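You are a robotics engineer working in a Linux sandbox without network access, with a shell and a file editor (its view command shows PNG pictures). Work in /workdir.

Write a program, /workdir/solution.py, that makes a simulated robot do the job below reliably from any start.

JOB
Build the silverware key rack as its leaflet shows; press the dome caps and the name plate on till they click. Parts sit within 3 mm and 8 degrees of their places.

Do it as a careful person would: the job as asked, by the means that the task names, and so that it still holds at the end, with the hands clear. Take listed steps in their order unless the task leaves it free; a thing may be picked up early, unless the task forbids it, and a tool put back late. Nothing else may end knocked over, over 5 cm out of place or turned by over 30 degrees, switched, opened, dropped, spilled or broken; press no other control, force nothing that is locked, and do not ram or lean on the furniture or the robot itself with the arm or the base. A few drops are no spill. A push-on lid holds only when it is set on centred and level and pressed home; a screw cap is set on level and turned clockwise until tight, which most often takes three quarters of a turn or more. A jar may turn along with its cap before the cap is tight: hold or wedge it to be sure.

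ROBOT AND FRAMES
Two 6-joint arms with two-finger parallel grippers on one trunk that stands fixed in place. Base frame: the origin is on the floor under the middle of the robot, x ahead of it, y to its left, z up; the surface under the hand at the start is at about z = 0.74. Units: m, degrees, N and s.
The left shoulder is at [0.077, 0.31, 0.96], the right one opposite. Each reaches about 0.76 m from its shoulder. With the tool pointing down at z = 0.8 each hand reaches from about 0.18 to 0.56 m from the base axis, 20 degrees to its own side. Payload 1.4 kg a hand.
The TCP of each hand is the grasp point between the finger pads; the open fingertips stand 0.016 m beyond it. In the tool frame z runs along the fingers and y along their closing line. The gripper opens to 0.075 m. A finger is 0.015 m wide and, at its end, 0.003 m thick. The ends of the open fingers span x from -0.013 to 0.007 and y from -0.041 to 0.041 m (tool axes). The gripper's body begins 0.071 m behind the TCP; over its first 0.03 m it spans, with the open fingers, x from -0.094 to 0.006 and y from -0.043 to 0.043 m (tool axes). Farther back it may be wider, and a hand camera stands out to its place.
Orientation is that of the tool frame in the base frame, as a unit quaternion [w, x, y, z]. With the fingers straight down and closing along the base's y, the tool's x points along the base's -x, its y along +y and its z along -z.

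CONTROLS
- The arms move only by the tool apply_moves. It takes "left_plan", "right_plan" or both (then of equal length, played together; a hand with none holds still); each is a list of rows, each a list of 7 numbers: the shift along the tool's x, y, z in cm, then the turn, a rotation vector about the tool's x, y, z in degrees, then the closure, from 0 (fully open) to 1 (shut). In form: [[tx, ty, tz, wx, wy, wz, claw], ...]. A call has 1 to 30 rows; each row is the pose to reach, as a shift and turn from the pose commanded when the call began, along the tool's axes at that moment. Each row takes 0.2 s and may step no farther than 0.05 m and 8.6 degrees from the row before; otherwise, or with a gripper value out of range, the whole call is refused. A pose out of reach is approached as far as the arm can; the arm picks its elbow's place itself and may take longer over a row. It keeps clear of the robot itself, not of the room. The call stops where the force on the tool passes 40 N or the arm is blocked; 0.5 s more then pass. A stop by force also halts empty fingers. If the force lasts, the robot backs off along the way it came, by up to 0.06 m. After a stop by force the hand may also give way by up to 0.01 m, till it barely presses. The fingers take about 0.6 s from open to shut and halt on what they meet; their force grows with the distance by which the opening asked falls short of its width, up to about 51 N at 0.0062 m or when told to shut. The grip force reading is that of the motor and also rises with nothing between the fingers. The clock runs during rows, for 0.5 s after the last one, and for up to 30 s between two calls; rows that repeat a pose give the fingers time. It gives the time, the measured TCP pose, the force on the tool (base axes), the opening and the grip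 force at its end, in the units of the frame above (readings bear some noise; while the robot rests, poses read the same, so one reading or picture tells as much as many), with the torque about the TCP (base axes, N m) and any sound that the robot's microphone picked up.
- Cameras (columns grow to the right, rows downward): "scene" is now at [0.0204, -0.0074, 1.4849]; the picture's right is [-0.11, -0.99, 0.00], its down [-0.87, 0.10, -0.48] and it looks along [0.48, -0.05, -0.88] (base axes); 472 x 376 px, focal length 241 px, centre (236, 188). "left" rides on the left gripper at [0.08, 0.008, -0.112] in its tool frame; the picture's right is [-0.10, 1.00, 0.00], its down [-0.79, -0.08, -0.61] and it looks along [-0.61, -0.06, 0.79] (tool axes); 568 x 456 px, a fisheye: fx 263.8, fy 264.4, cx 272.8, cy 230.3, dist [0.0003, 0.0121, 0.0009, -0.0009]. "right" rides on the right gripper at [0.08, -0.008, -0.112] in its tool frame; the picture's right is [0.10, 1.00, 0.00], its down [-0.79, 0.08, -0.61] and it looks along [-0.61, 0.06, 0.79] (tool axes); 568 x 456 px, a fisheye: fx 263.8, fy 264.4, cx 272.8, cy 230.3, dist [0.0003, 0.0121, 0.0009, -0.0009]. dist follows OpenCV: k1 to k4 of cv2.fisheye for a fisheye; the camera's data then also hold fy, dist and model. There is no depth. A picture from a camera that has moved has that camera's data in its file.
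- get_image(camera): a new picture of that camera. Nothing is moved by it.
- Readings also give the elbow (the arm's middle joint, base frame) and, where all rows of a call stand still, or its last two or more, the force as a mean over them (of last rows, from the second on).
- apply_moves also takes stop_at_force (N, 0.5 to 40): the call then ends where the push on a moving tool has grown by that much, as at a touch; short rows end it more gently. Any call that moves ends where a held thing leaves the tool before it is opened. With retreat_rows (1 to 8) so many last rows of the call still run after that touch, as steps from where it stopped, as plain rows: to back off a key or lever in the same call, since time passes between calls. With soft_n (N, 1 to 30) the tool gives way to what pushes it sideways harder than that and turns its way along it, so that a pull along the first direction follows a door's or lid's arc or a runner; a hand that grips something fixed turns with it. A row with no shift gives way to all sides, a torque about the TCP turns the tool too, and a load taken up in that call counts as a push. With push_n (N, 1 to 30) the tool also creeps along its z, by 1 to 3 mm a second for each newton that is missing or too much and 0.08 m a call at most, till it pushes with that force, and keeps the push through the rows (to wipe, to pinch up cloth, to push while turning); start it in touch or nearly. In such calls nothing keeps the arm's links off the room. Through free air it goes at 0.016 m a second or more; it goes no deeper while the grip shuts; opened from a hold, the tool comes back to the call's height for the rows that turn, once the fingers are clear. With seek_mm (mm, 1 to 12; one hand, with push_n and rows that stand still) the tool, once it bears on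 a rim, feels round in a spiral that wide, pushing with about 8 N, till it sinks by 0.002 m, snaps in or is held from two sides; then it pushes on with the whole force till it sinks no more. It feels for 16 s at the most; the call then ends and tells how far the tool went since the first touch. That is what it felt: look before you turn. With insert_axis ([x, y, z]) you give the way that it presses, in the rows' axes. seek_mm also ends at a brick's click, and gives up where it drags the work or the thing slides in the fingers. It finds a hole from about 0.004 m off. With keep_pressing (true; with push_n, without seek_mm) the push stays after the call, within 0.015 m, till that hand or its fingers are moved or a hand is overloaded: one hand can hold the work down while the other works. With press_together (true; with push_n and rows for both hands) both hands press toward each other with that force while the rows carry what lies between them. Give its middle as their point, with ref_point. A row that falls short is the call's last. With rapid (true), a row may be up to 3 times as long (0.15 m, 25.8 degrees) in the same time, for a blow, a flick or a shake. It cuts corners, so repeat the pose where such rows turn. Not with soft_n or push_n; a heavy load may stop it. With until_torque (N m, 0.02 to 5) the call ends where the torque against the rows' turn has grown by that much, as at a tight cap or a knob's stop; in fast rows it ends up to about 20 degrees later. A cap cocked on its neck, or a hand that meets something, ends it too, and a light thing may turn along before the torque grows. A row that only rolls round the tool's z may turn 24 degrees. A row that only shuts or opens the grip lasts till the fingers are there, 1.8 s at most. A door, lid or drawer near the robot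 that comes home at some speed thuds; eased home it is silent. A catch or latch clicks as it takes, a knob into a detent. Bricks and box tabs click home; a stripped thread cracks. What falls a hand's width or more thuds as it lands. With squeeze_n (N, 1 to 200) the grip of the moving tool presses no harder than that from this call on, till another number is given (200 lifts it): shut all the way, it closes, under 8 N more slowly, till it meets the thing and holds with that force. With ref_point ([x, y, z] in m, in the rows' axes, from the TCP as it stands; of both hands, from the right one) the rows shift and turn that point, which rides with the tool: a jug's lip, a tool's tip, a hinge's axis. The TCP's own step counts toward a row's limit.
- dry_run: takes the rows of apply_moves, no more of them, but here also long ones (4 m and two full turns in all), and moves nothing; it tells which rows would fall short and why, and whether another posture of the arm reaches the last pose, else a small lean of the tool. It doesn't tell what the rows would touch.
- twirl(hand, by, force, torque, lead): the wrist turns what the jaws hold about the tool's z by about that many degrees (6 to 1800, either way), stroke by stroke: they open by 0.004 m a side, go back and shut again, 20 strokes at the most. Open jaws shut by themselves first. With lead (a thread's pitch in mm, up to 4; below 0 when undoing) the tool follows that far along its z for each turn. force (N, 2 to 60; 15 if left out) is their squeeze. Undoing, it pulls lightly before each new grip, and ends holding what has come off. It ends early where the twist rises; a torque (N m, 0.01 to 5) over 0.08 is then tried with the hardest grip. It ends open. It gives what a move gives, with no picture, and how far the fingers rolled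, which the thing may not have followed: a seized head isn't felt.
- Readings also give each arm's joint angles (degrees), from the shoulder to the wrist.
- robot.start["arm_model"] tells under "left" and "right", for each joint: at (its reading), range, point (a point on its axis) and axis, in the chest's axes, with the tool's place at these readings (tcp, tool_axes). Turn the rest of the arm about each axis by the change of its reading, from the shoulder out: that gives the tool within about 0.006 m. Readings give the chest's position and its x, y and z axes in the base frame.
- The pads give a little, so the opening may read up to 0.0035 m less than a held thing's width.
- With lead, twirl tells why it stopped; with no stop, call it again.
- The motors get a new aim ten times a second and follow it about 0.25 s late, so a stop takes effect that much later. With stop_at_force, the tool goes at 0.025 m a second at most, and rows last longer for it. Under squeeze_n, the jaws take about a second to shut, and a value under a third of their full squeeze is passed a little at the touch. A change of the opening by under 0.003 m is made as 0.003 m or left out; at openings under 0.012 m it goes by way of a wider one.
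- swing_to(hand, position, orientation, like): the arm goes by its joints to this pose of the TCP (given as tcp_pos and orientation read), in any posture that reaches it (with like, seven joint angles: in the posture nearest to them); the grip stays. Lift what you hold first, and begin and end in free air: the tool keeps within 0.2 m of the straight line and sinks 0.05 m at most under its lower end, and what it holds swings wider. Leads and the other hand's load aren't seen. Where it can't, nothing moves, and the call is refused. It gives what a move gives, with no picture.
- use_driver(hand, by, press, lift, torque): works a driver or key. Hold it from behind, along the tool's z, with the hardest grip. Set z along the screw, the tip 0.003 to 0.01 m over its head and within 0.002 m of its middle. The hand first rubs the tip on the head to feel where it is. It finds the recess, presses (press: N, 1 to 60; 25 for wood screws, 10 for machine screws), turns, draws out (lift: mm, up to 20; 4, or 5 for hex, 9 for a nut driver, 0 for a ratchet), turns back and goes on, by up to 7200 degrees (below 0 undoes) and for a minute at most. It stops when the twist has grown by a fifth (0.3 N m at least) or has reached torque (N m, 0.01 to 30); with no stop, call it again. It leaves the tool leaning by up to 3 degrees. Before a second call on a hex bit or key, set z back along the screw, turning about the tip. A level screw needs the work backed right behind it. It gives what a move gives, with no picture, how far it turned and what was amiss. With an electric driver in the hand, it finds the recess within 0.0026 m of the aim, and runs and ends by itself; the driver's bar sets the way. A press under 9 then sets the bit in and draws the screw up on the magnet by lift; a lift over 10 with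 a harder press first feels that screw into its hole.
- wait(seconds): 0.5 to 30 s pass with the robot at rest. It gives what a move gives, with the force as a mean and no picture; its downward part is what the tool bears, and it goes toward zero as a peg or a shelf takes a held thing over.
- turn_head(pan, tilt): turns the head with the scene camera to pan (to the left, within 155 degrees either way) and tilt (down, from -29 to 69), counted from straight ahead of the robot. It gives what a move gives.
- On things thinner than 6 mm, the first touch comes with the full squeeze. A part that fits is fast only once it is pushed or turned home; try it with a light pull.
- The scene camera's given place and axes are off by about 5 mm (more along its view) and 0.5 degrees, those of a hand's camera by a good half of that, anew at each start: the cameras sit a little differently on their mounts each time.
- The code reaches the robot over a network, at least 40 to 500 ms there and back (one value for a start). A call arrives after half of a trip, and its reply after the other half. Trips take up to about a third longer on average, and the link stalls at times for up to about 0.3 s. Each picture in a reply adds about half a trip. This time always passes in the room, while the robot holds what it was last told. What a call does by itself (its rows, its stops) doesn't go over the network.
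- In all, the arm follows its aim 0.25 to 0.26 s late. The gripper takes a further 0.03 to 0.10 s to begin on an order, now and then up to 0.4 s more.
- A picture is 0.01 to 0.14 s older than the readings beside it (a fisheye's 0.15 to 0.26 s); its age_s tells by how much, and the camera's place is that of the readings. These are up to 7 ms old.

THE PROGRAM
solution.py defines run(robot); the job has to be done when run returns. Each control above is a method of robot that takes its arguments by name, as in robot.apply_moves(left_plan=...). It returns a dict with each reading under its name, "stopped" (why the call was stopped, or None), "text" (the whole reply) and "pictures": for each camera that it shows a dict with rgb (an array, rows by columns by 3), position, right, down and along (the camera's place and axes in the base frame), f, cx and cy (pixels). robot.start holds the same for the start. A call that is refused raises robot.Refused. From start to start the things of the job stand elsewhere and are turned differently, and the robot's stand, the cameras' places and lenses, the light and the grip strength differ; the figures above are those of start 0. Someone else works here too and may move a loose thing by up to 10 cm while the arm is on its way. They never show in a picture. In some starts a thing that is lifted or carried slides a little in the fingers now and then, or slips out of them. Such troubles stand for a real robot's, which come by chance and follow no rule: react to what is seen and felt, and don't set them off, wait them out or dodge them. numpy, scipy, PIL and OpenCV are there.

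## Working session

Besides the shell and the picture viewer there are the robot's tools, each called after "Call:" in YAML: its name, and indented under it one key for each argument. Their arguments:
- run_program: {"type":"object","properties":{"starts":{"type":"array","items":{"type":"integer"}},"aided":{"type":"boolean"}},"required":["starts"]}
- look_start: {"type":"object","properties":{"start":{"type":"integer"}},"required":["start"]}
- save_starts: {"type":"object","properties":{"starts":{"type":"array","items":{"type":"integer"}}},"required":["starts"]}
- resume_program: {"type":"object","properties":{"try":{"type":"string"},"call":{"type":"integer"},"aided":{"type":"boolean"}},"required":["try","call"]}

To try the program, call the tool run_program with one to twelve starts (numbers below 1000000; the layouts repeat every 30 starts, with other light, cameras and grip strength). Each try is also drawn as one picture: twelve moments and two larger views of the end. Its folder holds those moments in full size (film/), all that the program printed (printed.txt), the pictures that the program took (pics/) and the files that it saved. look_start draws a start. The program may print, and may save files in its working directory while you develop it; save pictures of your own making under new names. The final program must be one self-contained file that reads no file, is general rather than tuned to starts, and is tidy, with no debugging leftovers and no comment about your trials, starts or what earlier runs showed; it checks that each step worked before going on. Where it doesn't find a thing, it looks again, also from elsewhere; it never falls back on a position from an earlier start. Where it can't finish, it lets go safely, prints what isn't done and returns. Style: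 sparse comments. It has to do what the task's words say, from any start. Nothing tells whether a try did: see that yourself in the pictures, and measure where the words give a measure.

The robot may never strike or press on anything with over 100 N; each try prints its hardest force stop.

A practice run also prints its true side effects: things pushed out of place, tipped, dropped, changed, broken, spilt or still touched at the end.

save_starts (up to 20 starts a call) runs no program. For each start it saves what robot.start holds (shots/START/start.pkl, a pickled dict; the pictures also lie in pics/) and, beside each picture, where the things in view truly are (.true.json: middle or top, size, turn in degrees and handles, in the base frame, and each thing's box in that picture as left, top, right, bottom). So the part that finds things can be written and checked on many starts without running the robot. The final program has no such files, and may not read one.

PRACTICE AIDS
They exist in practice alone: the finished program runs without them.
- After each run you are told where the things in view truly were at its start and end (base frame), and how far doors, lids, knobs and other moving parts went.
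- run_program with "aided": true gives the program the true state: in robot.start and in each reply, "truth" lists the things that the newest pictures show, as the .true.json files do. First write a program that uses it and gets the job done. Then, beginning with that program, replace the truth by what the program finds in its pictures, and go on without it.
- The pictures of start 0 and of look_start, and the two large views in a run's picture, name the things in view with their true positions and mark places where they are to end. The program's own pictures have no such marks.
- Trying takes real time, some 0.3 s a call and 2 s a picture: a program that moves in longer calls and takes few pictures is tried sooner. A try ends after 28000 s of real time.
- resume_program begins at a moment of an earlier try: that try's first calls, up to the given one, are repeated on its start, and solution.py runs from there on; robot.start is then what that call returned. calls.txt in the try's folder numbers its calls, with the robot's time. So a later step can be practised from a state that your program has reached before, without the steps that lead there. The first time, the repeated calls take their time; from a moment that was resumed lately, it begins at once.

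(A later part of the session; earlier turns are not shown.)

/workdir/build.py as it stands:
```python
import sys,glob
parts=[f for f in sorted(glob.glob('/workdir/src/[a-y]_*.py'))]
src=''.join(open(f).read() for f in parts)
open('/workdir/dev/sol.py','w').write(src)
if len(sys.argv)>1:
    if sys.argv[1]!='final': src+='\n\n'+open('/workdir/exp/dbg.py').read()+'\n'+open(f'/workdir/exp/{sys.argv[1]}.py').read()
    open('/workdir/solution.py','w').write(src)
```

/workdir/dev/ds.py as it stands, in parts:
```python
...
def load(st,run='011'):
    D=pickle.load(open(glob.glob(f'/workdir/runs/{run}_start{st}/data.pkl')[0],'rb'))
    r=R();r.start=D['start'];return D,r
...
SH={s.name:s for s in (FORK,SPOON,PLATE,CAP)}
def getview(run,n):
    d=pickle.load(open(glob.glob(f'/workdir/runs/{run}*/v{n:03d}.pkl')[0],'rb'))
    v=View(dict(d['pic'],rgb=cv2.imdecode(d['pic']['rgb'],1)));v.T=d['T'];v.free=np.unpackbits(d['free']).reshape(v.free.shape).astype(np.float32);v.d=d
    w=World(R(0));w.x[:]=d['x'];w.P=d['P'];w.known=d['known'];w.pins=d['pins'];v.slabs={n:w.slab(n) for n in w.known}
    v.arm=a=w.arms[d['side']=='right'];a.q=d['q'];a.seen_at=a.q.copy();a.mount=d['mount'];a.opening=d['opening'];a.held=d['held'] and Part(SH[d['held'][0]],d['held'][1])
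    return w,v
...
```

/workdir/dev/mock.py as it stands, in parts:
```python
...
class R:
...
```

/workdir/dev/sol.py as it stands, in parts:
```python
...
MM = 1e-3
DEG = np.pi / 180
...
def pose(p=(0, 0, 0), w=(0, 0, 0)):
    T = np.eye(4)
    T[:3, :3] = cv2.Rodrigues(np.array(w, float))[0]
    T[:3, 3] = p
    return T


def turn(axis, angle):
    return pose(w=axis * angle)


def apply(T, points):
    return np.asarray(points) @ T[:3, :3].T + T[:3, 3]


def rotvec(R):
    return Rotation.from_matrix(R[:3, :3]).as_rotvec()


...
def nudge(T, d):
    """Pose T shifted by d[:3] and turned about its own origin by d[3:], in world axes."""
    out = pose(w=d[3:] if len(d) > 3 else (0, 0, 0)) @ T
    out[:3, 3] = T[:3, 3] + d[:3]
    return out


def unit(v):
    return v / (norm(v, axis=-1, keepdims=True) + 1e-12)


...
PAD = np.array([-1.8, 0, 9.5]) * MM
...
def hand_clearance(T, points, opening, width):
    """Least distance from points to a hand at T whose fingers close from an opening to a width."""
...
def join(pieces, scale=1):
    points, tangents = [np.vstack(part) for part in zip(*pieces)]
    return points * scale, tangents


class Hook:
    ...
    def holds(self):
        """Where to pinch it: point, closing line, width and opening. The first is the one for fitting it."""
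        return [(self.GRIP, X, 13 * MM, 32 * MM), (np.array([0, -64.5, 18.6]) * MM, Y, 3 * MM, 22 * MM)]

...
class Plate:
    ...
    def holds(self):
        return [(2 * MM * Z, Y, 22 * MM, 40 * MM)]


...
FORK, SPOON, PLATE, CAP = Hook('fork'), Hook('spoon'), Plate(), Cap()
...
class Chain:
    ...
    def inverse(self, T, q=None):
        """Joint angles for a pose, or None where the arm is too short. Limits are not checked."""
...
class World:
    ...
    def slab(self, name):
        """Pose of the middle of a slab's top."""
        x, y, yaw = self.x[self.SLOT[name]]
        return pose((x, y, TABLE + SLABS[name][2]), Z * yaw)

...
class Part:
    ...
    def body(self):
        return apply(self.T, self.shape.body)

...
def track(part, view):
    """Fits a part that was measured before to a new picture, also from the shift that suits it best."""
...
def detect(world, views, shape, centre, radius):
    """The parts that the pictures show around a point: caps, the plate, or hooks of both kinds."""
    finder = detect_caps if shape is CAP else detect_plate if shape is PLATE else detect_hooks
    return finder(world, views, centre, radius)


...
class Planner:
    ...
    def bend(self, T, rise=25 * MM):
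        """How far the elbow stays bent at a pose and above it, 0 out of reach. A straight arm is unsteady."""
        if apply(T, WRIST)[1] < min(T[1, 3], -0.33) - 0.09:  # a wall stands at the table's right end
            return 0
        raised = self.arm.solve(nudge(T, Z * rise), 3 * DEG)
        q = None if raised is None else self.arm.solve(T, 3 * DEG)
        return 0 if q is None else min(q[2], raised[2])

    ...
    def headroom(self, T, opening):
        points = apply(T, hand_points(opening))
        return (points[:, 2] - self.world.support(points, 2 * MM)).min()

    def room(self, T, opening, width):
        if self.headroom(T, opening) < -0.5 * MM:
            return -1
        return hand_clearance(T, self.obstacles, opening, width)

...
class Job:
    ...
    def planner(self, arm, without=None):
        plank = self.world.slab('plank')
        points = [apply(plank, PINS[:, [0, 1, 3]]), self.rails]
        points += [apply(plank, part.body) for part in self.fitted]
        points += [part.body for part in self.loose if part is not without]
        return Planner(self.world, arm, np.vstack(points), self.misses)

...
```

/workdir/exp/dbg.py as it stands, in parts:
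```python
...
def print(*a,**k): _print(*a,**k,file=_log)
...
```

```bash
cd /workdir; cat dev/ds.py; cat dev/mock.py | head -60
```

```text
from mock import *
import glob
def load(st,run='011'):
    D=pickle.load(open(glob.glob(f'/workdir/runs/{run}_start{st}/data.pkl')[0],'rb'))
    r=R();r.start=D['start'];return D,r
STS=[34,36,38,41,48,49,52,53,57,59]
def crop(v,uv,size=300,half=None,extra=None,gain=1.3):
    c=(uv.min(0)+uv.max(0))/2;h=half or (uv.max(0)-uv.min(0)).max()/2+6;s=size/2/h
    M=np.array([[s,0,size/2-s*c[0]],[0,s,size/2-s*c[1]]])
    im=np.clip(cv2.warpAffine(v.rgb*gain,M,(size,size),flags=cv2.INTER_CUBIC),0,255).astype(np.uint8)
    for p in uv@M[:,:2].T+M[:,2]: cv2.circle(im,(int(round(p[0])),int(round(p[1]))),1,(0,80,255),-1)
    if extra: cv2.putText(im,extra,(2,12),0,0.4,(255,255,0))
    return im
def sheet(ims,cols,out='/tmp/a.png'):
    ims=list(ims)
    while len(ims)%cols: ims.append(ims[0]*0)
    cv2.imwrite(out,np.vstack([np.hstack(ims[i:i+cols]) for i in range(0,len(ims),cols)])[...,::-1])
def replay(st,run='011',true_plank=True):
    D,r=load(st,run);w=World(r);f=find_slabs(View(D['scene']['pictures']['scene']))
    t=[x for x in D['scene']['truth'] if 'plank' in x['name']][0]
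    if true_plank and abs(wrap(f['plank'][2]-t['yaw']*DEG))>1: f['plank'][2]+=np.pi
    for n in f: w.put(n,f[n],10*MM,2*DEG)
    for d in D['views']:
        a=w.arms[d['side']=='right'];a.note(d['reply']);r.get_image=lambda camera:{'pictures':{camera:d['pic']}}
        v=a.picture();v.found=w.register(a,v);v.d=d;v.arm=a;v.slabs={n:w.slab(n) for n in w.known}
        yield w,v
def overlay(v,extra=()):
    im=np.clip(v.rgb*1.2,0,255).astype(np.uint8)
    for n,T in v.slabs.items():
        P=apply(T,slab_edges(n,apply(inv(T),v.eye))[0]);P=P[v.sees(P)]
        for p in v.project(P): cv2.circle(im,(int(round(p[0])),int(round(p[1]))),0,(255,0,255),-1)
    for P in extra:
        for p in v.project(P): cv2.circle(im,(int(round(p[0])),int(round(p[1]))),0,(0,0,255),-1)
    return im[:320]
def true_things(v,key,slab):
    tr=v.d['truth'];b=[x for x in tr if x['name'].endswith(slab)]
    if not b or slab not in v.slabs: return []
    b=b[0];T=pose((*b['centre'][:2],v.slabs[slab][2,3]),Z*b['yaw']*DEG)
    if T[:3,0]@v.slabs[slab][:3,0]<0: T=T@turn(Z,np.pi)
    C=v.slabs[slab]@inv(T)
    return [dict(x,p=apply(C,x['centre']),yw=x['yaw']*DEG+heading(C[:3,0])) for x in tr if key in x['name'] and 'board' not in x['name']]
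SH={s.name:s for s in (FORK,SPOON,PLATE,CAP)}
def getview(run,n):
    d=pickle.load(open(glob.glob(f'/workdir/runs/{run}*/v{n:03d}.pkl')[0],'rb'))
    v=View(dict(d['pic'],rgb=cv2.imdecode(d['pic']['rgb'],1)));v.T=d['T'];v.free=np.unpackbits(d['free']).reshape(v.free.shape).astype(np.float32);v.d=d
    w=World(R(0));w.x[:]=d['x'];w.P=d['P'];w.known=d['known'];w.pins=d['pins'];v.slabs={n:w.slab(n) for n in w.known}
    v.arm=a=w.arms[d['side']=='right'];a.q=d['q'];a.seen_at=a.q.copy();a.mount=d['mount'];a.opening=d['opening'];a.held=d['held'] and Part(SH[d['held'][0]],d['held'][1])
    return w,v
def outline(p,v): return v.project(apply(p.T,p.shape.edges(apply(inv(p.T),v.eye))[0]))
import sys,pickle,json,time; sys.path.insert(0,'/workdir/dev')
import subprocess; subprocess.run(["python3","/workdir/build.py"])
subprocess.run(["rm","-f","/tmp/a.png"])
from sol import *
np.set_printoptions(suppress=True,precision=1,linewidth=200)
class R:
    def __init__(s,st=0): s.start=pickle.load(open(f'/workdir/shots/{st}/start.pkl','rb'))
```

```bash
cd /workdir/dev; cat > w1.py <<'E'
from ds import *
for n in (1,2,7,10,13,16,19,22,23,25,39,56,64):
    w,v=getview('029_start79',n)
    print(n,v.d['side'],{k[:4]:(w.x[w.SLOT[k]]*[1e3,1e3,1/DEG]).round().tolist() for k in w.known})
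    print('    ',[(t['name'][-11:],t['centre'],t['yaw']) for t in v.d['truth'] if any(k in t['name'] for k in ('board','plank','plate'))])
E
python3 w1.py; python3 vw.py 029_start79 1:0,0,568,400 9 10 12 22 23 56 57 64
```

```text
1 left {'plan': [452.0, -72.0, -0.0], 'trim': [495.0, -348.0, 90.0], 'hook': [502.0, 248.0, 90.0]}
     [(' rack plank', [0.466, -0.064, 0.749], 178.0), ('name plate', [0.545, -0.35, 0.762], -90.0), ('hook board', [0.512, 0.249, 0.744], -88.0), ('trim board', [0.51, -0.35, 0.75], -90.0)]
2 left {'plan': [455.0, -72.0, -1.0], 'trim': [495.0, -348.0, 90.0], 'hook': [508.0, 246.0, 90.0]}
     [(' rack plank', [0.466, -0.064, 0.749], 178.0), ('name plate', [0.545, -0.35, 0.762], -90.0), ('hook board', [0.512, 0.249, 0.744], -88.0), ('trim board', [0.51, -0.35, 0.75], -90.0)]
7 right {'plan': [456.0, -68.0, -2.0], 'trim': [502.0, -354.0, 90.0], 'hook': [502.0, 243.0, 92.0]}
     [(' rack plank', [0.466, -0.064, 0.749], 178.0), ('name plate', [0.545, -0.35, 0.762], -90.0), ('trim board', [0.51, -0.35, 0.75], -90.0), ('hook board', [0.512, 0.249, 0.744], -88.0)]
10 left {'plan': [419.0, -55.0, 170.0], 'trim': [504.0, -362.0, 89.0], 'hook': [518.0, 237.0, 90.0]}
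     [(' rack plank', [0.421, -0.045, 0.749], 172.0), ('name plate', [0.545, -0.35, 0.762], -90.0), ('hook board', [0.512, 0.249, 0.744], -88.0), ('trim board', [0.51, -0.35, 0.75], -90.0)]
13 left {'plan': [376.0, -41.0, 154.0], 'trim': [503.0, -362.0, 88.0], 'hook': [521.0, 236.0, 90.0]}
     [(' rack plank', [0.374, -0.032, 0.749], 155.0), ('name plate', [0.545, -0.35, 0.762], -90.0), ('hook board', [0.512, 0.249, 0.744], -88.0), ('trim board', [0.51, -0.35, 0.75], -90.0)]
16 left {'plan': [300.0, 9.0, 100.0], 'trim': [503.0, -363.0, 88.0], 'hook': [523.0, 236.0, 90.0]}
     [(' rack plank', [0.295, 0.015, 0.749], 101.0), ('name plate', [0.545, -0.35, 0.762], -90.0), ('hook board', [0.512, 0.249, 0.744], -88.0), ('trim board', [0.51, -0.35, 0.75], -90.0)]
19 left {'plan': [290.0, 15.0, 92.0], 'trim': [503.0, -363.0, 88.0], 'hook': [524.0, 235.0, 90.0]}
     [(' rack plank', [0.282, 0.021, 0.749], 94.0), ('name plate', [0.545, -0.35, 0.762], -90.0), ('hook board', [0.512, 0.249, 0.744], -88.0), ('trim board', [0.51, -0.35, 0.75], -90.0)]
22 right {'plan': [289.0, 15.0, 92.0], 'trim': [503.0, -363.0, 88.0], 'hook': [524.0, 235.0, 90.0]}
     [(' rack plank', [0.282, 0.021, 0.749], 94.0), ('name plate', [0.545, -0.35, 0.762], -90.0), ('trim board', [0.51, -0.35, 0.75], -90.0), ('hook board', [0.512, 0.249, 0.744], -88.0)]
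23 right {'plan': [289.0, 15.0, 92.0], 'trim': [503.0, -364.0, 88.0], 'hook': [524.0, 235.0, 90.0]}
     [(' rack plank', [0.282, 0.021, 0.749], 94.0), ('name plate', [0.545, -0.35, 0.762], -90.0), ('trim board', [0.51, -0.35, 0.75], -90.0), ('hook board', [0.512, 0.249, 0.744], -88.0)]
25 right {'plan': [286.0, 14.0, 92.0], 'trim': [502.0, -366.0, 88.0], 'hook': [522.0, 234.0, 90.0]}
     [(' rack plank', [0.282, 0.021, 0.749], 94.0), ('name plate', [0.55, -0.349, 0.762], -90.0), ('trim board', [0.51, -0.35, 0.75], -90.0), ('hook board', [0.512, 0.249, 0.744], -88.0)]
39 left {'plan': [285.0, 12.0, 92.0], 'trim': [500.0, -369.0, 88.0], 'hook': [523.0, 231.0, 89.0]}
     [(' rack plank', [0.282, 0.021, 0.749], 94.0), ('name plate', [0.237, 0.018, 0.753], 94.0), ('hook board', [0.512, 0.249, 0.744], -88.0), ('trim board', [0.51, -0.35, 0.75], -90.0)]
56 left {'plan': [288.0, 11.0, 92.0], 'trim': [500.0, -371.0, 88.0], 'hook': [528.0, 227.0, 89.0]}
     [(' rack plank', [0.282, 0.021, 0.749], 94.0), ('name plate', [0.237, 0.018, 0.753], 94.0), ('hook board', [0.512, 0.249, 0.744], -88.0), ('trim board', [0.51, -0.35, 0.75], -90.0)]
64 left {'plan': [288.0, 11.0, 92.0], 'trim': [500.0, -371.0, 88.0], 'hook': [527.0, 228.0, 89.0]}
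     [(' rack plank', [0.282, 0.021, 0.749], 94.0), ('name plate', [0.237, 0.018, 0.753], 94.0), ('hook board', [0.512, 0.249, 0.744], -88.0), ('trim board', [0.51, -0.35, 0.75], -90.0)]
```

View /tmp/a.png

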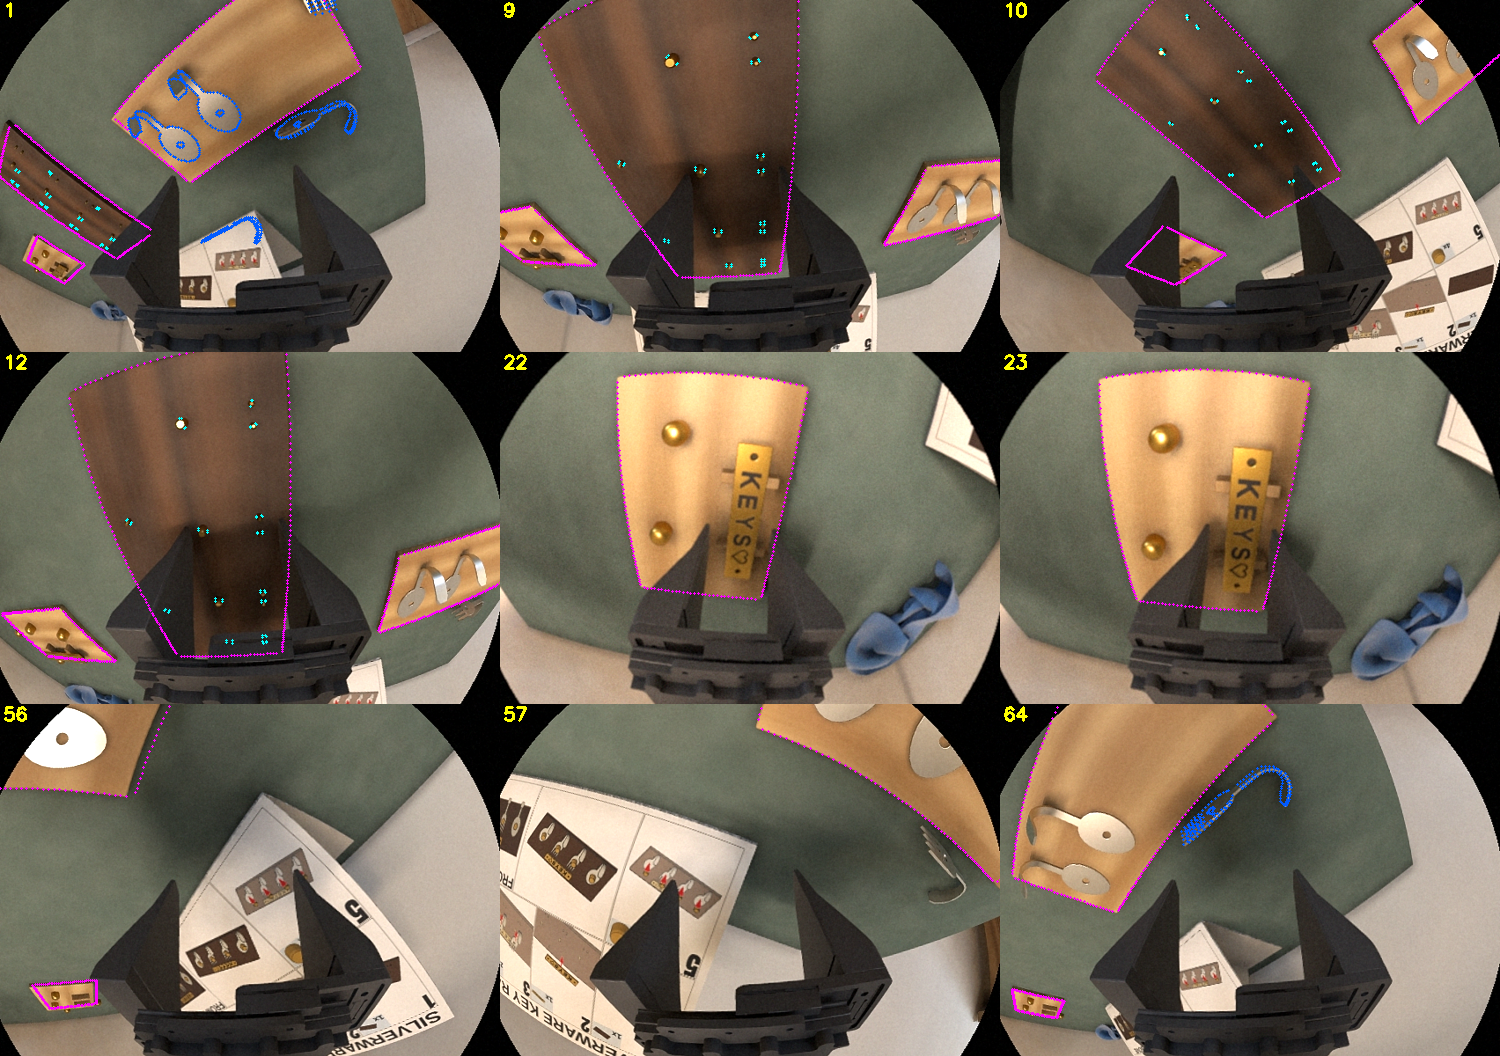

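```bash
cd /workdir/dev; cat > w2.py <<'E'
from ds import *
V={n:getview('029_start79',n) for n in (20,21,22,23,24)}
w=V[21][0]
p=detect(w,[V[20][1],V[21][1]],PLATE,np.array([.537,-.354,.76]),.07)[0]
def rel(w,T): return apply(inv(w.slab('trim board')),T[:3,3])*1e3, rotvec(inv(w.slab('trim board'))@T)/DEG
print(rel(w,p.T),p.match)
for n in (22,23):
    w,v=V[n];p=track(p,v);print(n,rel(w,p.T),p.match,'pad',apply(inv(p.T)@v.d['tool'],PAD)*1e3,v.d['tool'][:3,2],v.d['q']/DEG,v.d['opening'],v.d['mount'][:3,3]*1e3, w.x[12:24]/([DEG]*6+[MM]*3+[DEG]*3))
E
python3 w2.py; grep -n "" ../runs/029_start79/calls.txt | sed -n 60,110p | awk '{printf "%s %s %s; ",$1,$2,$4}'; ls ../runs/029_start79/film; python3 - <<'E'
import json,glob
for s in range(0,30,3):
    f=glob.glob(f'/workdir/shots/{s}/pics/*scene.true.json')[0];d=json.load(open(f));T=d if isinstance(d,list) else d.get('things',d)
    print(s,[(t['name'],t.get('centre') or t.get('top'),t.get('size'),t.get('yaw')) for t in T if not any(k in t['name'] for k in ('hook','cap','plank','plate','board'))])
E
```

```text
(array([ -0. , -34.9,  13.2]), array([   0.,   -0., -180.])) 0.7598557817663107
22 (array([ -0.6, -35.2,  12.5]), array([ -0. ,  -0. , 179.9])) 0.8084360875804749 pad [ 0.4 -3.1 28.8] [-0. -0. -1.] [-11.6  57.6  60.8  60.   89.6  80.1] 0.0399 [  81.8   -8.2 -112.5] [-1.2  0.2 -0.2  1.9  0.9 -1.7  0.4  1.4  1.7  0.4  0.1  0.2]
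23 (array([ -0.8, -35.1,  12.1]), array([ -0. ,  -0. , 179.8])) 0.8225599405616333 pad [ 0.9 -1.8 11.5] [ 0. -0. -1.] [-11.8  58.4  63.   56.4  89.7  81.1] 0.0399 [  81.8   -8.2 -112.5] [-1.2  0.2 -0.2  1.9  0.9 -1.7  0.4  2.2  0.8  0.5  0.1  0.1]
60:60 131.1 apply_moves; 61:61 132.5 apply_moves; 62:62 138.0 apply_moves; 63:63 139.4 apply_moves; 64:64 140.8 apply_moves; 65:65 142.2 apply_moves; 66:66 144.8 apply_moves; 67:67 144.9 get_image; 68:68 147.2 apply_moves; 69:69 149.7 apply_moves; 70:70 149.7 get_image; 71:71 153.5 apply_moves; 72:72 153.5 get_image; 73:73 157.3 apply_moves; 74:74 158.5 apply_moves; 75:75 159.9 apply_moves; 76:76 161.7 apply_moves; 77:77 163.1 apply_moves; 78:78 164.5 apply_moves; 79:79 165.9 apply_moves; 80:80 168.3 apply_moves; 81:81 168.4 get_image; 82:82 172.6 apply_moves; 83:83 177.0 apply_moves; 84:84 177.1 get_image; 85:85 180.9 apply_moves; 86:86 180.9 get_image; 87:87 183.4 apply_moves; 88:88 188.5 apply_moves; 89:89 188.6 get_image; 90:90 192.5 apply_moves; 91:91 196.1 apply_moves; 92:92 196.2 get_image; 93:93 200.0 apply_moves; 94:94 203.6 apply_moves; 95:95 207.2 apply_moves; 96:96 208.6 apply_moves; 97:97 209.6 apply_moves; 98:98 210.4 swing_to; 99:99 212.0 apply_moves; 100:100 218.6 apply_moves; 101:101 219.6 apply_moves; 102:102 219.8 get_image; 103:103 223.5 apply_moves; 104:104 223.6 get_image; 105:105 226.4 apply_moves; 106:106 226.5 get_image; 107:107 230.9 apply_moves; 108:108 231.0 get_image; 109:109 234.5 apply_moves; 110:110 234.6 get_image; 00_0s.png
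01_27s.png
02_63s.png
03_89s.png
04_116s.png
05_157s.png
06_212s.png
07_264s.png
08_330s.png
09_414s.png
10_546s.png
11_650s.png
0 []
3 []
6 []
9 []
12 []
15 []
18 []
21 []
24 []
27 []
```

```bash
cd /workdir; cp solution.py /tmp/sol_keep.py; cat > solution.py <<'E'
def run(robot):
    def show(r): print({k:r[k] for k in r if k.startswith('right') and 'elbow' not in k})
    show(robot.wait(seconds=0.5))
    robot.get_image(camera='right')
    show(robot.apply_moves(right_plan=[[0,0,0,0,0,0,1]]*3))
    robot.get_image(camera='right')
    robot.turn_head(pan=-35,tilt=50);robot.wait(seconds=0.5)
    robot.get_image(camera='scene')
E
```

```text
(no output)
```

Call:
resume_program:
  try: "029_start79"
  call: 95
  aided: true

```text
start 79: the program ran to its end; ended at 213 s after 7 calls; force stops 1, the hardest at 40 N; side effects: none; picture: runs/030_start79/film.png
truly, at the start (base frame, m): key rack plank middle [0.466, -0.064, 0.749], turned 178.0 degrees; spoon hook middle [0.51, 0.218, 0.769], turned -88.0 degrees; fork hook middle [0.442, 0.37, 0.77], turned -104.0 degrees; fork hook middle [0.612, 0.3, 0.752], turned 85.0 degrees; spoon hook middle [0.512, 0.159, 0.769], turned -88.0 degrees; dome cap middle [0.499, -0.461, 0.747], turned 29.0 degrees; dome cap middle [0.492, -0.292, 0.755], turned 56.0 degrees; dome cap middle [0.478, -0.374, 0.755], turned -90.0 degrees; dome cap middle [0.586, -0.416, 0.747], turned 1.0 degrees; name plate middle [0.545, -0.35, 0.762], turned -90.0 degrees; hook board middle [0.512, 0.249, 0.744], turned -88.0 degrees; trim board middle [0.51, -0.35, 0.75], turned -90.0 degrees
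truly, at the end (base frame, m): key rack plank middle [0.282, 0.021, 0.749], turned 94.0 degrees; spoon hook middle [0.51, 0.218, 0.769], turned -88.0 degrees; fork hook middle [0.442, 0.37, 0.77], turned -104.0 degrees; fork hook middle [0.612, 0.3, 0.752], turned 85.0 degrees; spoon hook middle [0.512, 0.159, 0.769], turned -88.0 degrees; dome cap middle [0.499, -0.461, 0.747], turned 29.0 degrees; dome cap middle [0.492, -0.292, 0.755], turned 56.0 degrees; dome cap middle [0.478, -0.374, 0.755], turned -90.0 degrees; dome cap middle [0.586, -0.416, 0.747], turned 1.0 degrees; name plate middle [0.55, -0.35, 0.762], turned -90.0 degrees; trim board middle [0.51, -0.35, 0.75], turned -90.0 degrees; blue cloth middle [0.804, -0.502, 0.757], its own corners [[0.789, -0.376, 0.742], [0.81, -0.481, 0.741], [0.901, -0.616, 0.748], [0.737, -0.472, 0.741]], 28% lying open; key rack leaflet middle [0.781, -0.051, 0.873], turned -90.0 degrees; hook board middle [0.512, 0.249, 0.744], turned -88.0 degrees
{'right_tcp_pos': [0.5494, -0.3543, 0.781], 'right_orientation': [0.016, 0.724, 0.689, 0.015], 'right_wrist_force': [-3.0, 0.7, -0.3], 'right_mean force': [-3.06, 0.62, -0.02], 'right_moment': [-0.01, -0.01, 0.0], 'right_grip_width': 0.0399, 'right_gripper_force': 0.1, 'right_joint angles': [-11.5, 58.9, 0.0, 62.2, 56.5, 89.7, 81.3]}
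{'right_tcp_pos': [0.5494, -0.354, 0.7811], 'right_orientation': [0.016, 0.723, 0.69, 0.015], 'right_wrist_force': [-3.6, 1.2, 0.7], 'right_mean force': [-3.42, 0.71, 1.07], 'right_moment': [-0.1, -0.03, -0.01], 'right_grip_width': 0.0209, 'right_gripper_force': 57.4, 'right_joint angles': [-11.5, 58.9, 0.0, 62.2, 56.5, 89.7, 81.3], "right joints allow a turn about the tool's z of": [30.0, -200.0]}
```

```bash
cd /workdir; ls runs/030_start79/pics; tail -12 runs/030_start79/calls.txt; python3 - <<'E'
import cv2,glob,numpy as np
f=sorted(glob.glob('runs/030_start79/pics/*.png'))[-3:]
I=[cv2.imread(x) for x in f]
a=[cv2.resize(i[90:290,180:380],None,fx=2.5,fy=2.5,interpolation=cv2.INTER_CUBIC) for i in I[:2]]+[cv2.resize(I[2][40:290,120:370],None,fx=2,fy=2,interpolation=cv2.INTER_CUBIC)]
cv2.imwrite('/tmp/a.png',np.hstack(a))
E
```

```text
122_right.json
122_right.png
124_right.json
124_right.png
128_scene.json
128_scene.png
91 196.1 s apply_moves
92 196.2 s get_image
93 200.0 s apply_moves
94 203.6 s apply_moves
95 207.2 s apply_moves
96 208.3 s wait
97 208.4 s get_image
98 209.8 s apply_moves
99 209.9 s get_image
100 211.4 s turn_head
101 212.8 s wait
102 212.9 s get_image
```

View /tmp/a.png

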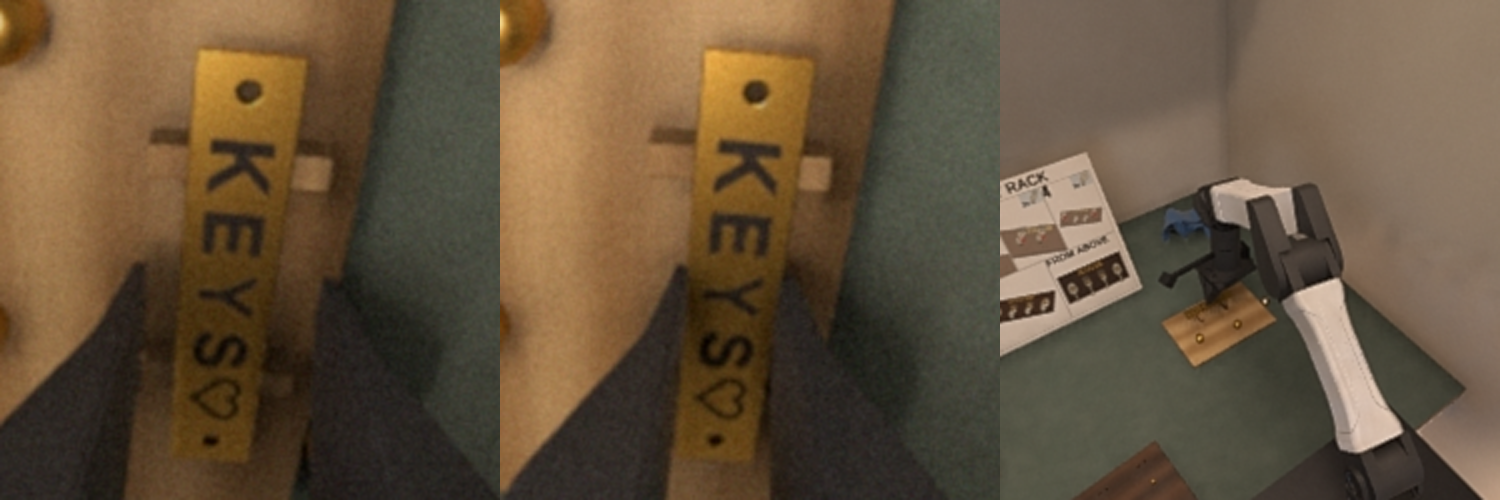

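```bash
cd /workdir; cat > solution.py <<'E'
def run(robot):
    print('\n'.join(l for l in robot.start['text'].split('\n') if not l.startswith('left'))[:1500])
    robot.get_image(camera='right')
E
```

```text
(no output)
```

Call:
resume_program:
  try: "029_start79"
  call: 97

```text
start 79: the program ran to its end; ended at 210 s after 1 calls; force stops 1, the hardest at 40 N; side effects: none; picture: runs/031_start79/film.png
truly, at the start (base frame, m): key rack plank middle [0.466, -0.064, 0.749], turned 178.0 degrees; spoon hook middle [0.51, 0.218, 0.769], turned -88.0 degrees; fork hook middle [0.442, 0.37, 0.77], turned -104.0 degrees; fork hook middle [0.612, 0.3, 0.752], turned 85.0 degrees; spoon hook middle [0.512, 0.159, 0.769], turned -88.0 degrees; dome cap middle [0.499, -0.461, 0.747], turned 29.0 degrees; dome cap middle [0.492, -0.292, 0.755], turned 56.0 degrees; dome cap middle [0.478, -0.374, 0.755], turned -90.0 degrees; dome cap middle [0.586, -0.416, 0.747], turned 1.0 degrees; name plate middle [0.545, -0.35, 0.762], turned -90.0 degrees; hook board middle [0.512, 0.249, 0.744], turned -88.0 degrees; trim board middle [0.51, -0.35, 0.75], turned -90.0 degrees
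truly, at the end (base frame, m): key rack plank middle [0.282, 0.021, 0.749], turned 94.0 degrees; spoon hook middle [0.51, 0.218, 0.769], turned -88.0 degrees; fork hook middle [0.442, 0.37, 0.77], turned -104.0 degrees; fork hook middle [0.612, 0.3, 0.752], turned 85.0 degrees; spoon hook middle [0.512, 0.159, 0.769], turned -88.0 degrees; dome cap middle [0.499, -0.461, 0.747], turned 29.0 degrees; dome cap middle [0.492, -0.292, 0.755], turned 56.0 degrees; dome cap middle [0.478, -0.374, 0.755], turned -90.0 degrees; dome cap middle [0.586, -0.416, 0.747], turned 1.0 degrees; name plate middle [0.55, -0.349, 0.762], turned -90.0 degrees; trim board middle [0.51, -0.35, 0.75], turned -90.0 degrees; blue cloth middle [0.804, -0.502, 0.757], its own corners [[0.789, -0.376, 0.742], [0.81, -0.481, 0.741], [0.901, -0.616, 0.748], [0.737, -0.472, 0.741]], 28% lying open; key rack leaflet middle [0.781, -0.051, 0.873], turned -90.0 degrees; hook board middle [0.512, 0.249, 0.744], turned -88.0 degrees
clock: 209.6
right_tcp_pos: [0.5506, -0.3536, 0.7868]
right_orientation: [0.015, 0.723, 0.69, 0.017]
right_wrist_force: [3.7, -1.1, 0.7]
right_moment: [-0.01, 0.06, -0.01]
right_grip_width: 0.0
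right_gripper_force: 44.2
right_joint angles: [-11.5, 58.7, 0.0, 61.3, 57.5, 89.4, 81.2]
right_elbow: [0.3013, -0.3491, 1.0969]
right joints allow a turn about the tool's z of: [30.0, -200.0]
chest position: [-0.0001, 0.0001, 0.96]
chest axes: [[1.0, 0.0, 0.0], [0.0, 1.0, 0.0], [0.0, 0.0, 1.0]]
head pan, tilt: [0.1, 55.1]
stops so far: 1, the hardest at 40 N
stopped in row 2 (right hand): the force on the tool passed its limit at 40 N (the readings are from after the stop); the commanded pose is now the measured one
```

```bash
cd /workdir; cp /tmp/sol_keep.py solution.py; cd dev; cat > w3.py <<'E'
from ds import *
S=pickle.load(open('/workdir/runs/029_start79/st2.pkl','rb'))
V={n:getview('029_start79',n) for n in (64,65)}
w=V[65][0]
r=R(19);r.start.update(S['start']);j=Job(r);j.world.x[:]=w.x;j.world.known=w.known
t=time.time();F=detect(w,[V[64][1],V[65][1]],FORK,np.array([.62,.271,.755]),.07);print(time.time()-t)
p=F[0];print(p.shape.name,p.T[:3,:3].round(2).tolist(),p.middle*1e3,p.body[:,2].min()*1e3)
j.loose=[Part(SH[n],T) for n,T in S['loose'] if norm(T[:3,3]-p.T[:3,3])>.05]
P=j.planner(j.left)
pitches, rolls = np.arange(-35, 46, 5) * DEG, np.array([0, 8, -8, 15, -15, 22, -22]) * DEG
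import collections
C=collections.Counter()
for rank,(point,line,width,opening) in enumerate(p.shape.holds()):
    print('hold',apply(p.T,point)*1e3,p.T[:3,:3]@line)
    for k,y in enumerate(np.outer([1,-1],p.T[:3,:3]@line)):
        base=pose(apply(p.T,point));z=unit(y*y[2]-Z);base[:3,:3]=np.array([np.cross(y,z),y,z]).T
        for roll,pitch in itertools.product(rolls,pitches):
            T0=base@turn(Y,-pitch)@turn(X,roll)@pose(-PAD)
            if abs(T0[2,1])<.42:
                for lift in (0,2,4,6):
                    T=nudge(T0,Z*lift*MM)
                    a,b,c,d=P.headroom(T,opening),P.room(T,opening,width),P.bend(T,15*MM),hand_clearance(T,p.body,opening,opening)
                    C[rank,k,bool(a>-.5*MM),bool(b>1.5*MM),bool(c),bool(d>2*MM)]+=1
                    if b>1.5*MM and d>2*MM and roll==0: print(rank,k,round(roll/DEG),round(pitch/DEG),lift,'%.1f %.1f %.0f %.1f'%(a/MM,b/MM,c/DEG,d/MM), (lambda q:None if q is None else q/DEG)(j.left.chain.inverse(T)))
print(C);print(j.left.chain.limits.T/DEG)
E
python3 w3.py | head -80
```

```text
2.030717372894287
fork [[-0.08, -0.17, 0.98], [0.13, -0.98, -0.16], [0.99, 0.11, 0.1]] [616.3 276.2 752.9] 740.0638746031677
hold [647.8 313.5 750.4] [-0.1  0.1  1. ]
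hold [634.9 323.1 748.2] [-0.2 -1.   0.1]
1 0 0 -30 6 4.7 61.0 0 2.3 [ -7.4  54.   90.6   7.8  76.  168.2]
1 0 0 -25 6 4.7 61.0 0 3.3 [ -7.1  55.3  84.2  17.9  77.2 167.3]
1 0 0 -20 4 2.8 61.2 0 2.7 [ -6.8  57.7  76.6  27.9  78.5 166.5]
1 0 0 -20 6 4.8 61.3 0 3.6 [ -6.8  57.5  76.6  28.2  78.5 166.5]
1 0 0 -15 2 0.9 62.6 0 2.1 [ -6.4  61.2  67.7  38.3  79.8 165.9]
1 0 0 -15 4 2.9 63.1 0 3.4 [ -6.4  61.   67.7  38.6  79.8 165.9]
1 0 0 -15 6 4.9 63.6 0 4.0 [ -6.4  60.7  67.6  38.9  79.8 165.9]
1 0 0 -10 2 0.8 67.1 0 3.1 [ -6.1  65.7  56.6  49.7  81.1 165.5]
1 0 0 -10 4 2.8 68.5 0 3.4 [ -6.1  65.5  56.6  50.   81.1 165.5]
1 0 0 -10 6 4.8 70.3 0 4.5 [ -6.1  65.3  56.5  50.3  81.1 165.5]
1 0 0 -5 2 0.7 75.8 0 3.2 [ -5.7  72.6  41.2  63.   82.4 165.1]
1 0 0 -5 4 2.7 77.7 0 3.8 [ -5.7  72.5  41.1  63.3  82.4 165.1]
1 0 0 -5 6 4.7 79.7 0 4.4 [ -5.7  72.3  41.   63.6  82.4 165.1]
1 0 0 0 2 0.7 84.3 0 3.5 None
1 0 0 0 4 2.7 84.9 0 4.2 None
1 0 0 0 6 4.7 84.9 0 4.4 None
1 0 0 5 2 0.7 85.7 0 3.9 None
1 0 0 5 4 2.7 85.5 0 4.2 None
1 0 0 5 6 4.7 85.3 0 4.4 None
1 0 0 10 2 0.8 85.7 0 3.8 None
1 0 0 10 4 2.8 85.5 0 4.2 None
1 0 0 10 6 4.8 85.3 0 4.4 None
1 0 0 15 2 0.9 86.6 0 3.0 None
1 0 0 15 4 2.9 86.8 0 3.6 None
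1 0 0 15 6 4.9 87.4 0 4.1 None
1 0 0 20 2 0.8 90.2 0 2.4 None
1 0 0 20 4 2.8 89.9 0 2.8 None
1 0 0 20 6 4.8 89.7 0 3.5 None
1 0 0 25 2 0.7 90.2 0 2.4 None
1 0 0 25 4 2.7 89.9 0 2.6 None
1 0 0 25 6 4.7 89.7 0 2.9 None
1 0 0 30 4 2.7 89.9 0 2.5 None
1 0 0 30 6 4.7 89.7 0 2.8 None
1 0 0 35 6 4.7 89.7 0 2.6 None
1 1 0 -10 6 4.8 89.7 0 2.1 None
1 1 0 -5 6 4.7 89.7 0 2.8 None
1 1 0 0 4 2.7 89.9 0 2.6 None
1 1 0 0 6 4.7 89.7 0 3.0 None
1 1 0 5 2 0.7 82.5 0 2.4 None
1 1 0 5 4 2.7 84.2 0 2.8 None
1 1 0 5 6 4.7 85.6 0 3.8 None
1 1 0 10 2 0.8 77.0 0 2.7 None
1 1 0 10 4 2.8 78.0 0 3.6 None
1 1 0 10 6 4.8 79.9 0 4.5 None
1 1 0 15 2 0.9 71.3 0 3.7 None
1 1 0 15 4 2.9 73.3 0 4.2 None
1 1 0 15 6 4.9 74.4 0 4.5 None
1 1 0 20 2 0.8 67.7 0 3.7 None
1 1 0 20 4 2.8 68.4 0 4.4 None
1 1 0 20 6 4.8 69.6 0 4.5 None
1 1 0 25 2 0.7 67.4 44 3.2 [ -5.2  70.9  44.8  41.3  78.  -10.9]
1 1 0 25 4 2.7 67.4 43 4.0 [ -5.2  70.7  44.7  41.6  78.  -10.9]
1 1 0 25 6 4.7 67.8 43 4.5 [ -5.2  70.5  44.6  41.9  78.  -10.9]
1 1 0 30 2 0.7 65.8 58 3.2 [ -5.5  64.5  59.1  28.4  76.9 -10.2]
1 1 0 30 4 2.7 66.8 58 3.5 [ -5.5  64.3  59.1  28.7  76.9 -10.2]
1 1 0 30 6 4.7 67.2 58 4.5 [ -5.5  64.1  59.   29.   76.9 -10.2]
1 1 0 35 2 0.7 64.9 69 3.2 [-5.9 60.3 69.8 17.  75.9 -9.3]
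1 1 0 35 4 2.7 65.6 69 3.4 [-5.9 60.  69.7 17.3 75.9 -9.3]
1 1 0 35 6 4.7 65.4 69 4.1 [-5.9 59.8 69.7 17.6 75.9 -9.3]
1 1 0 40 2 0.8 63.4 78 2.5 [-6.3 57.3 78.5  6.3 74.9 -8.3]
1 1 0 40 4 2.8 64.1 78 3.4 [-6.3 57.  78.4  6.6 74.9 -8.3]
1 1 0 40 6 4.8 63.9 78 3.6 [-6.3 56.8 78.4  6.9 74.9 -8.3]
1 1 0 45 4 2.9 62.5 85 3.0 [-6.6 55.  85.8 -3.9 74.  -7.2]
1 1 0 45 6 4.9 62.7 85 3.6 [-6.6 54.7 85.8 -3.6 74.  -7.2]
Counter({(1, 0, True, True, False, True): 191, (1, 1, True, True, False, False): 110, (1, 0, False, False, False, False): 92, (1, 0, True, True, False, False): 91, (1, 1, True, True, True, True): 88, (1, 1, True, True, False, True): 79, (1, 1, False, False, False, False): 71, (1, 0, False, False, False, True): 50, (1, 1, False, False, False, True): 26, (1, 1, False, False, True, False): 23, (1, 1, False, False, True, True): 22, (1, 1, True, True, True, False): 5})
[[-148.  -88.   24.  -88.    2. -118.]
 [ 173.  118.  158.   88.  178.  118.]]
```

```bash
cd /workdir/dev; python3 vw.py 029_start79 58:100,0,568,320 59 60 61 62 63 64 65 67
```

```text
(no output)
```

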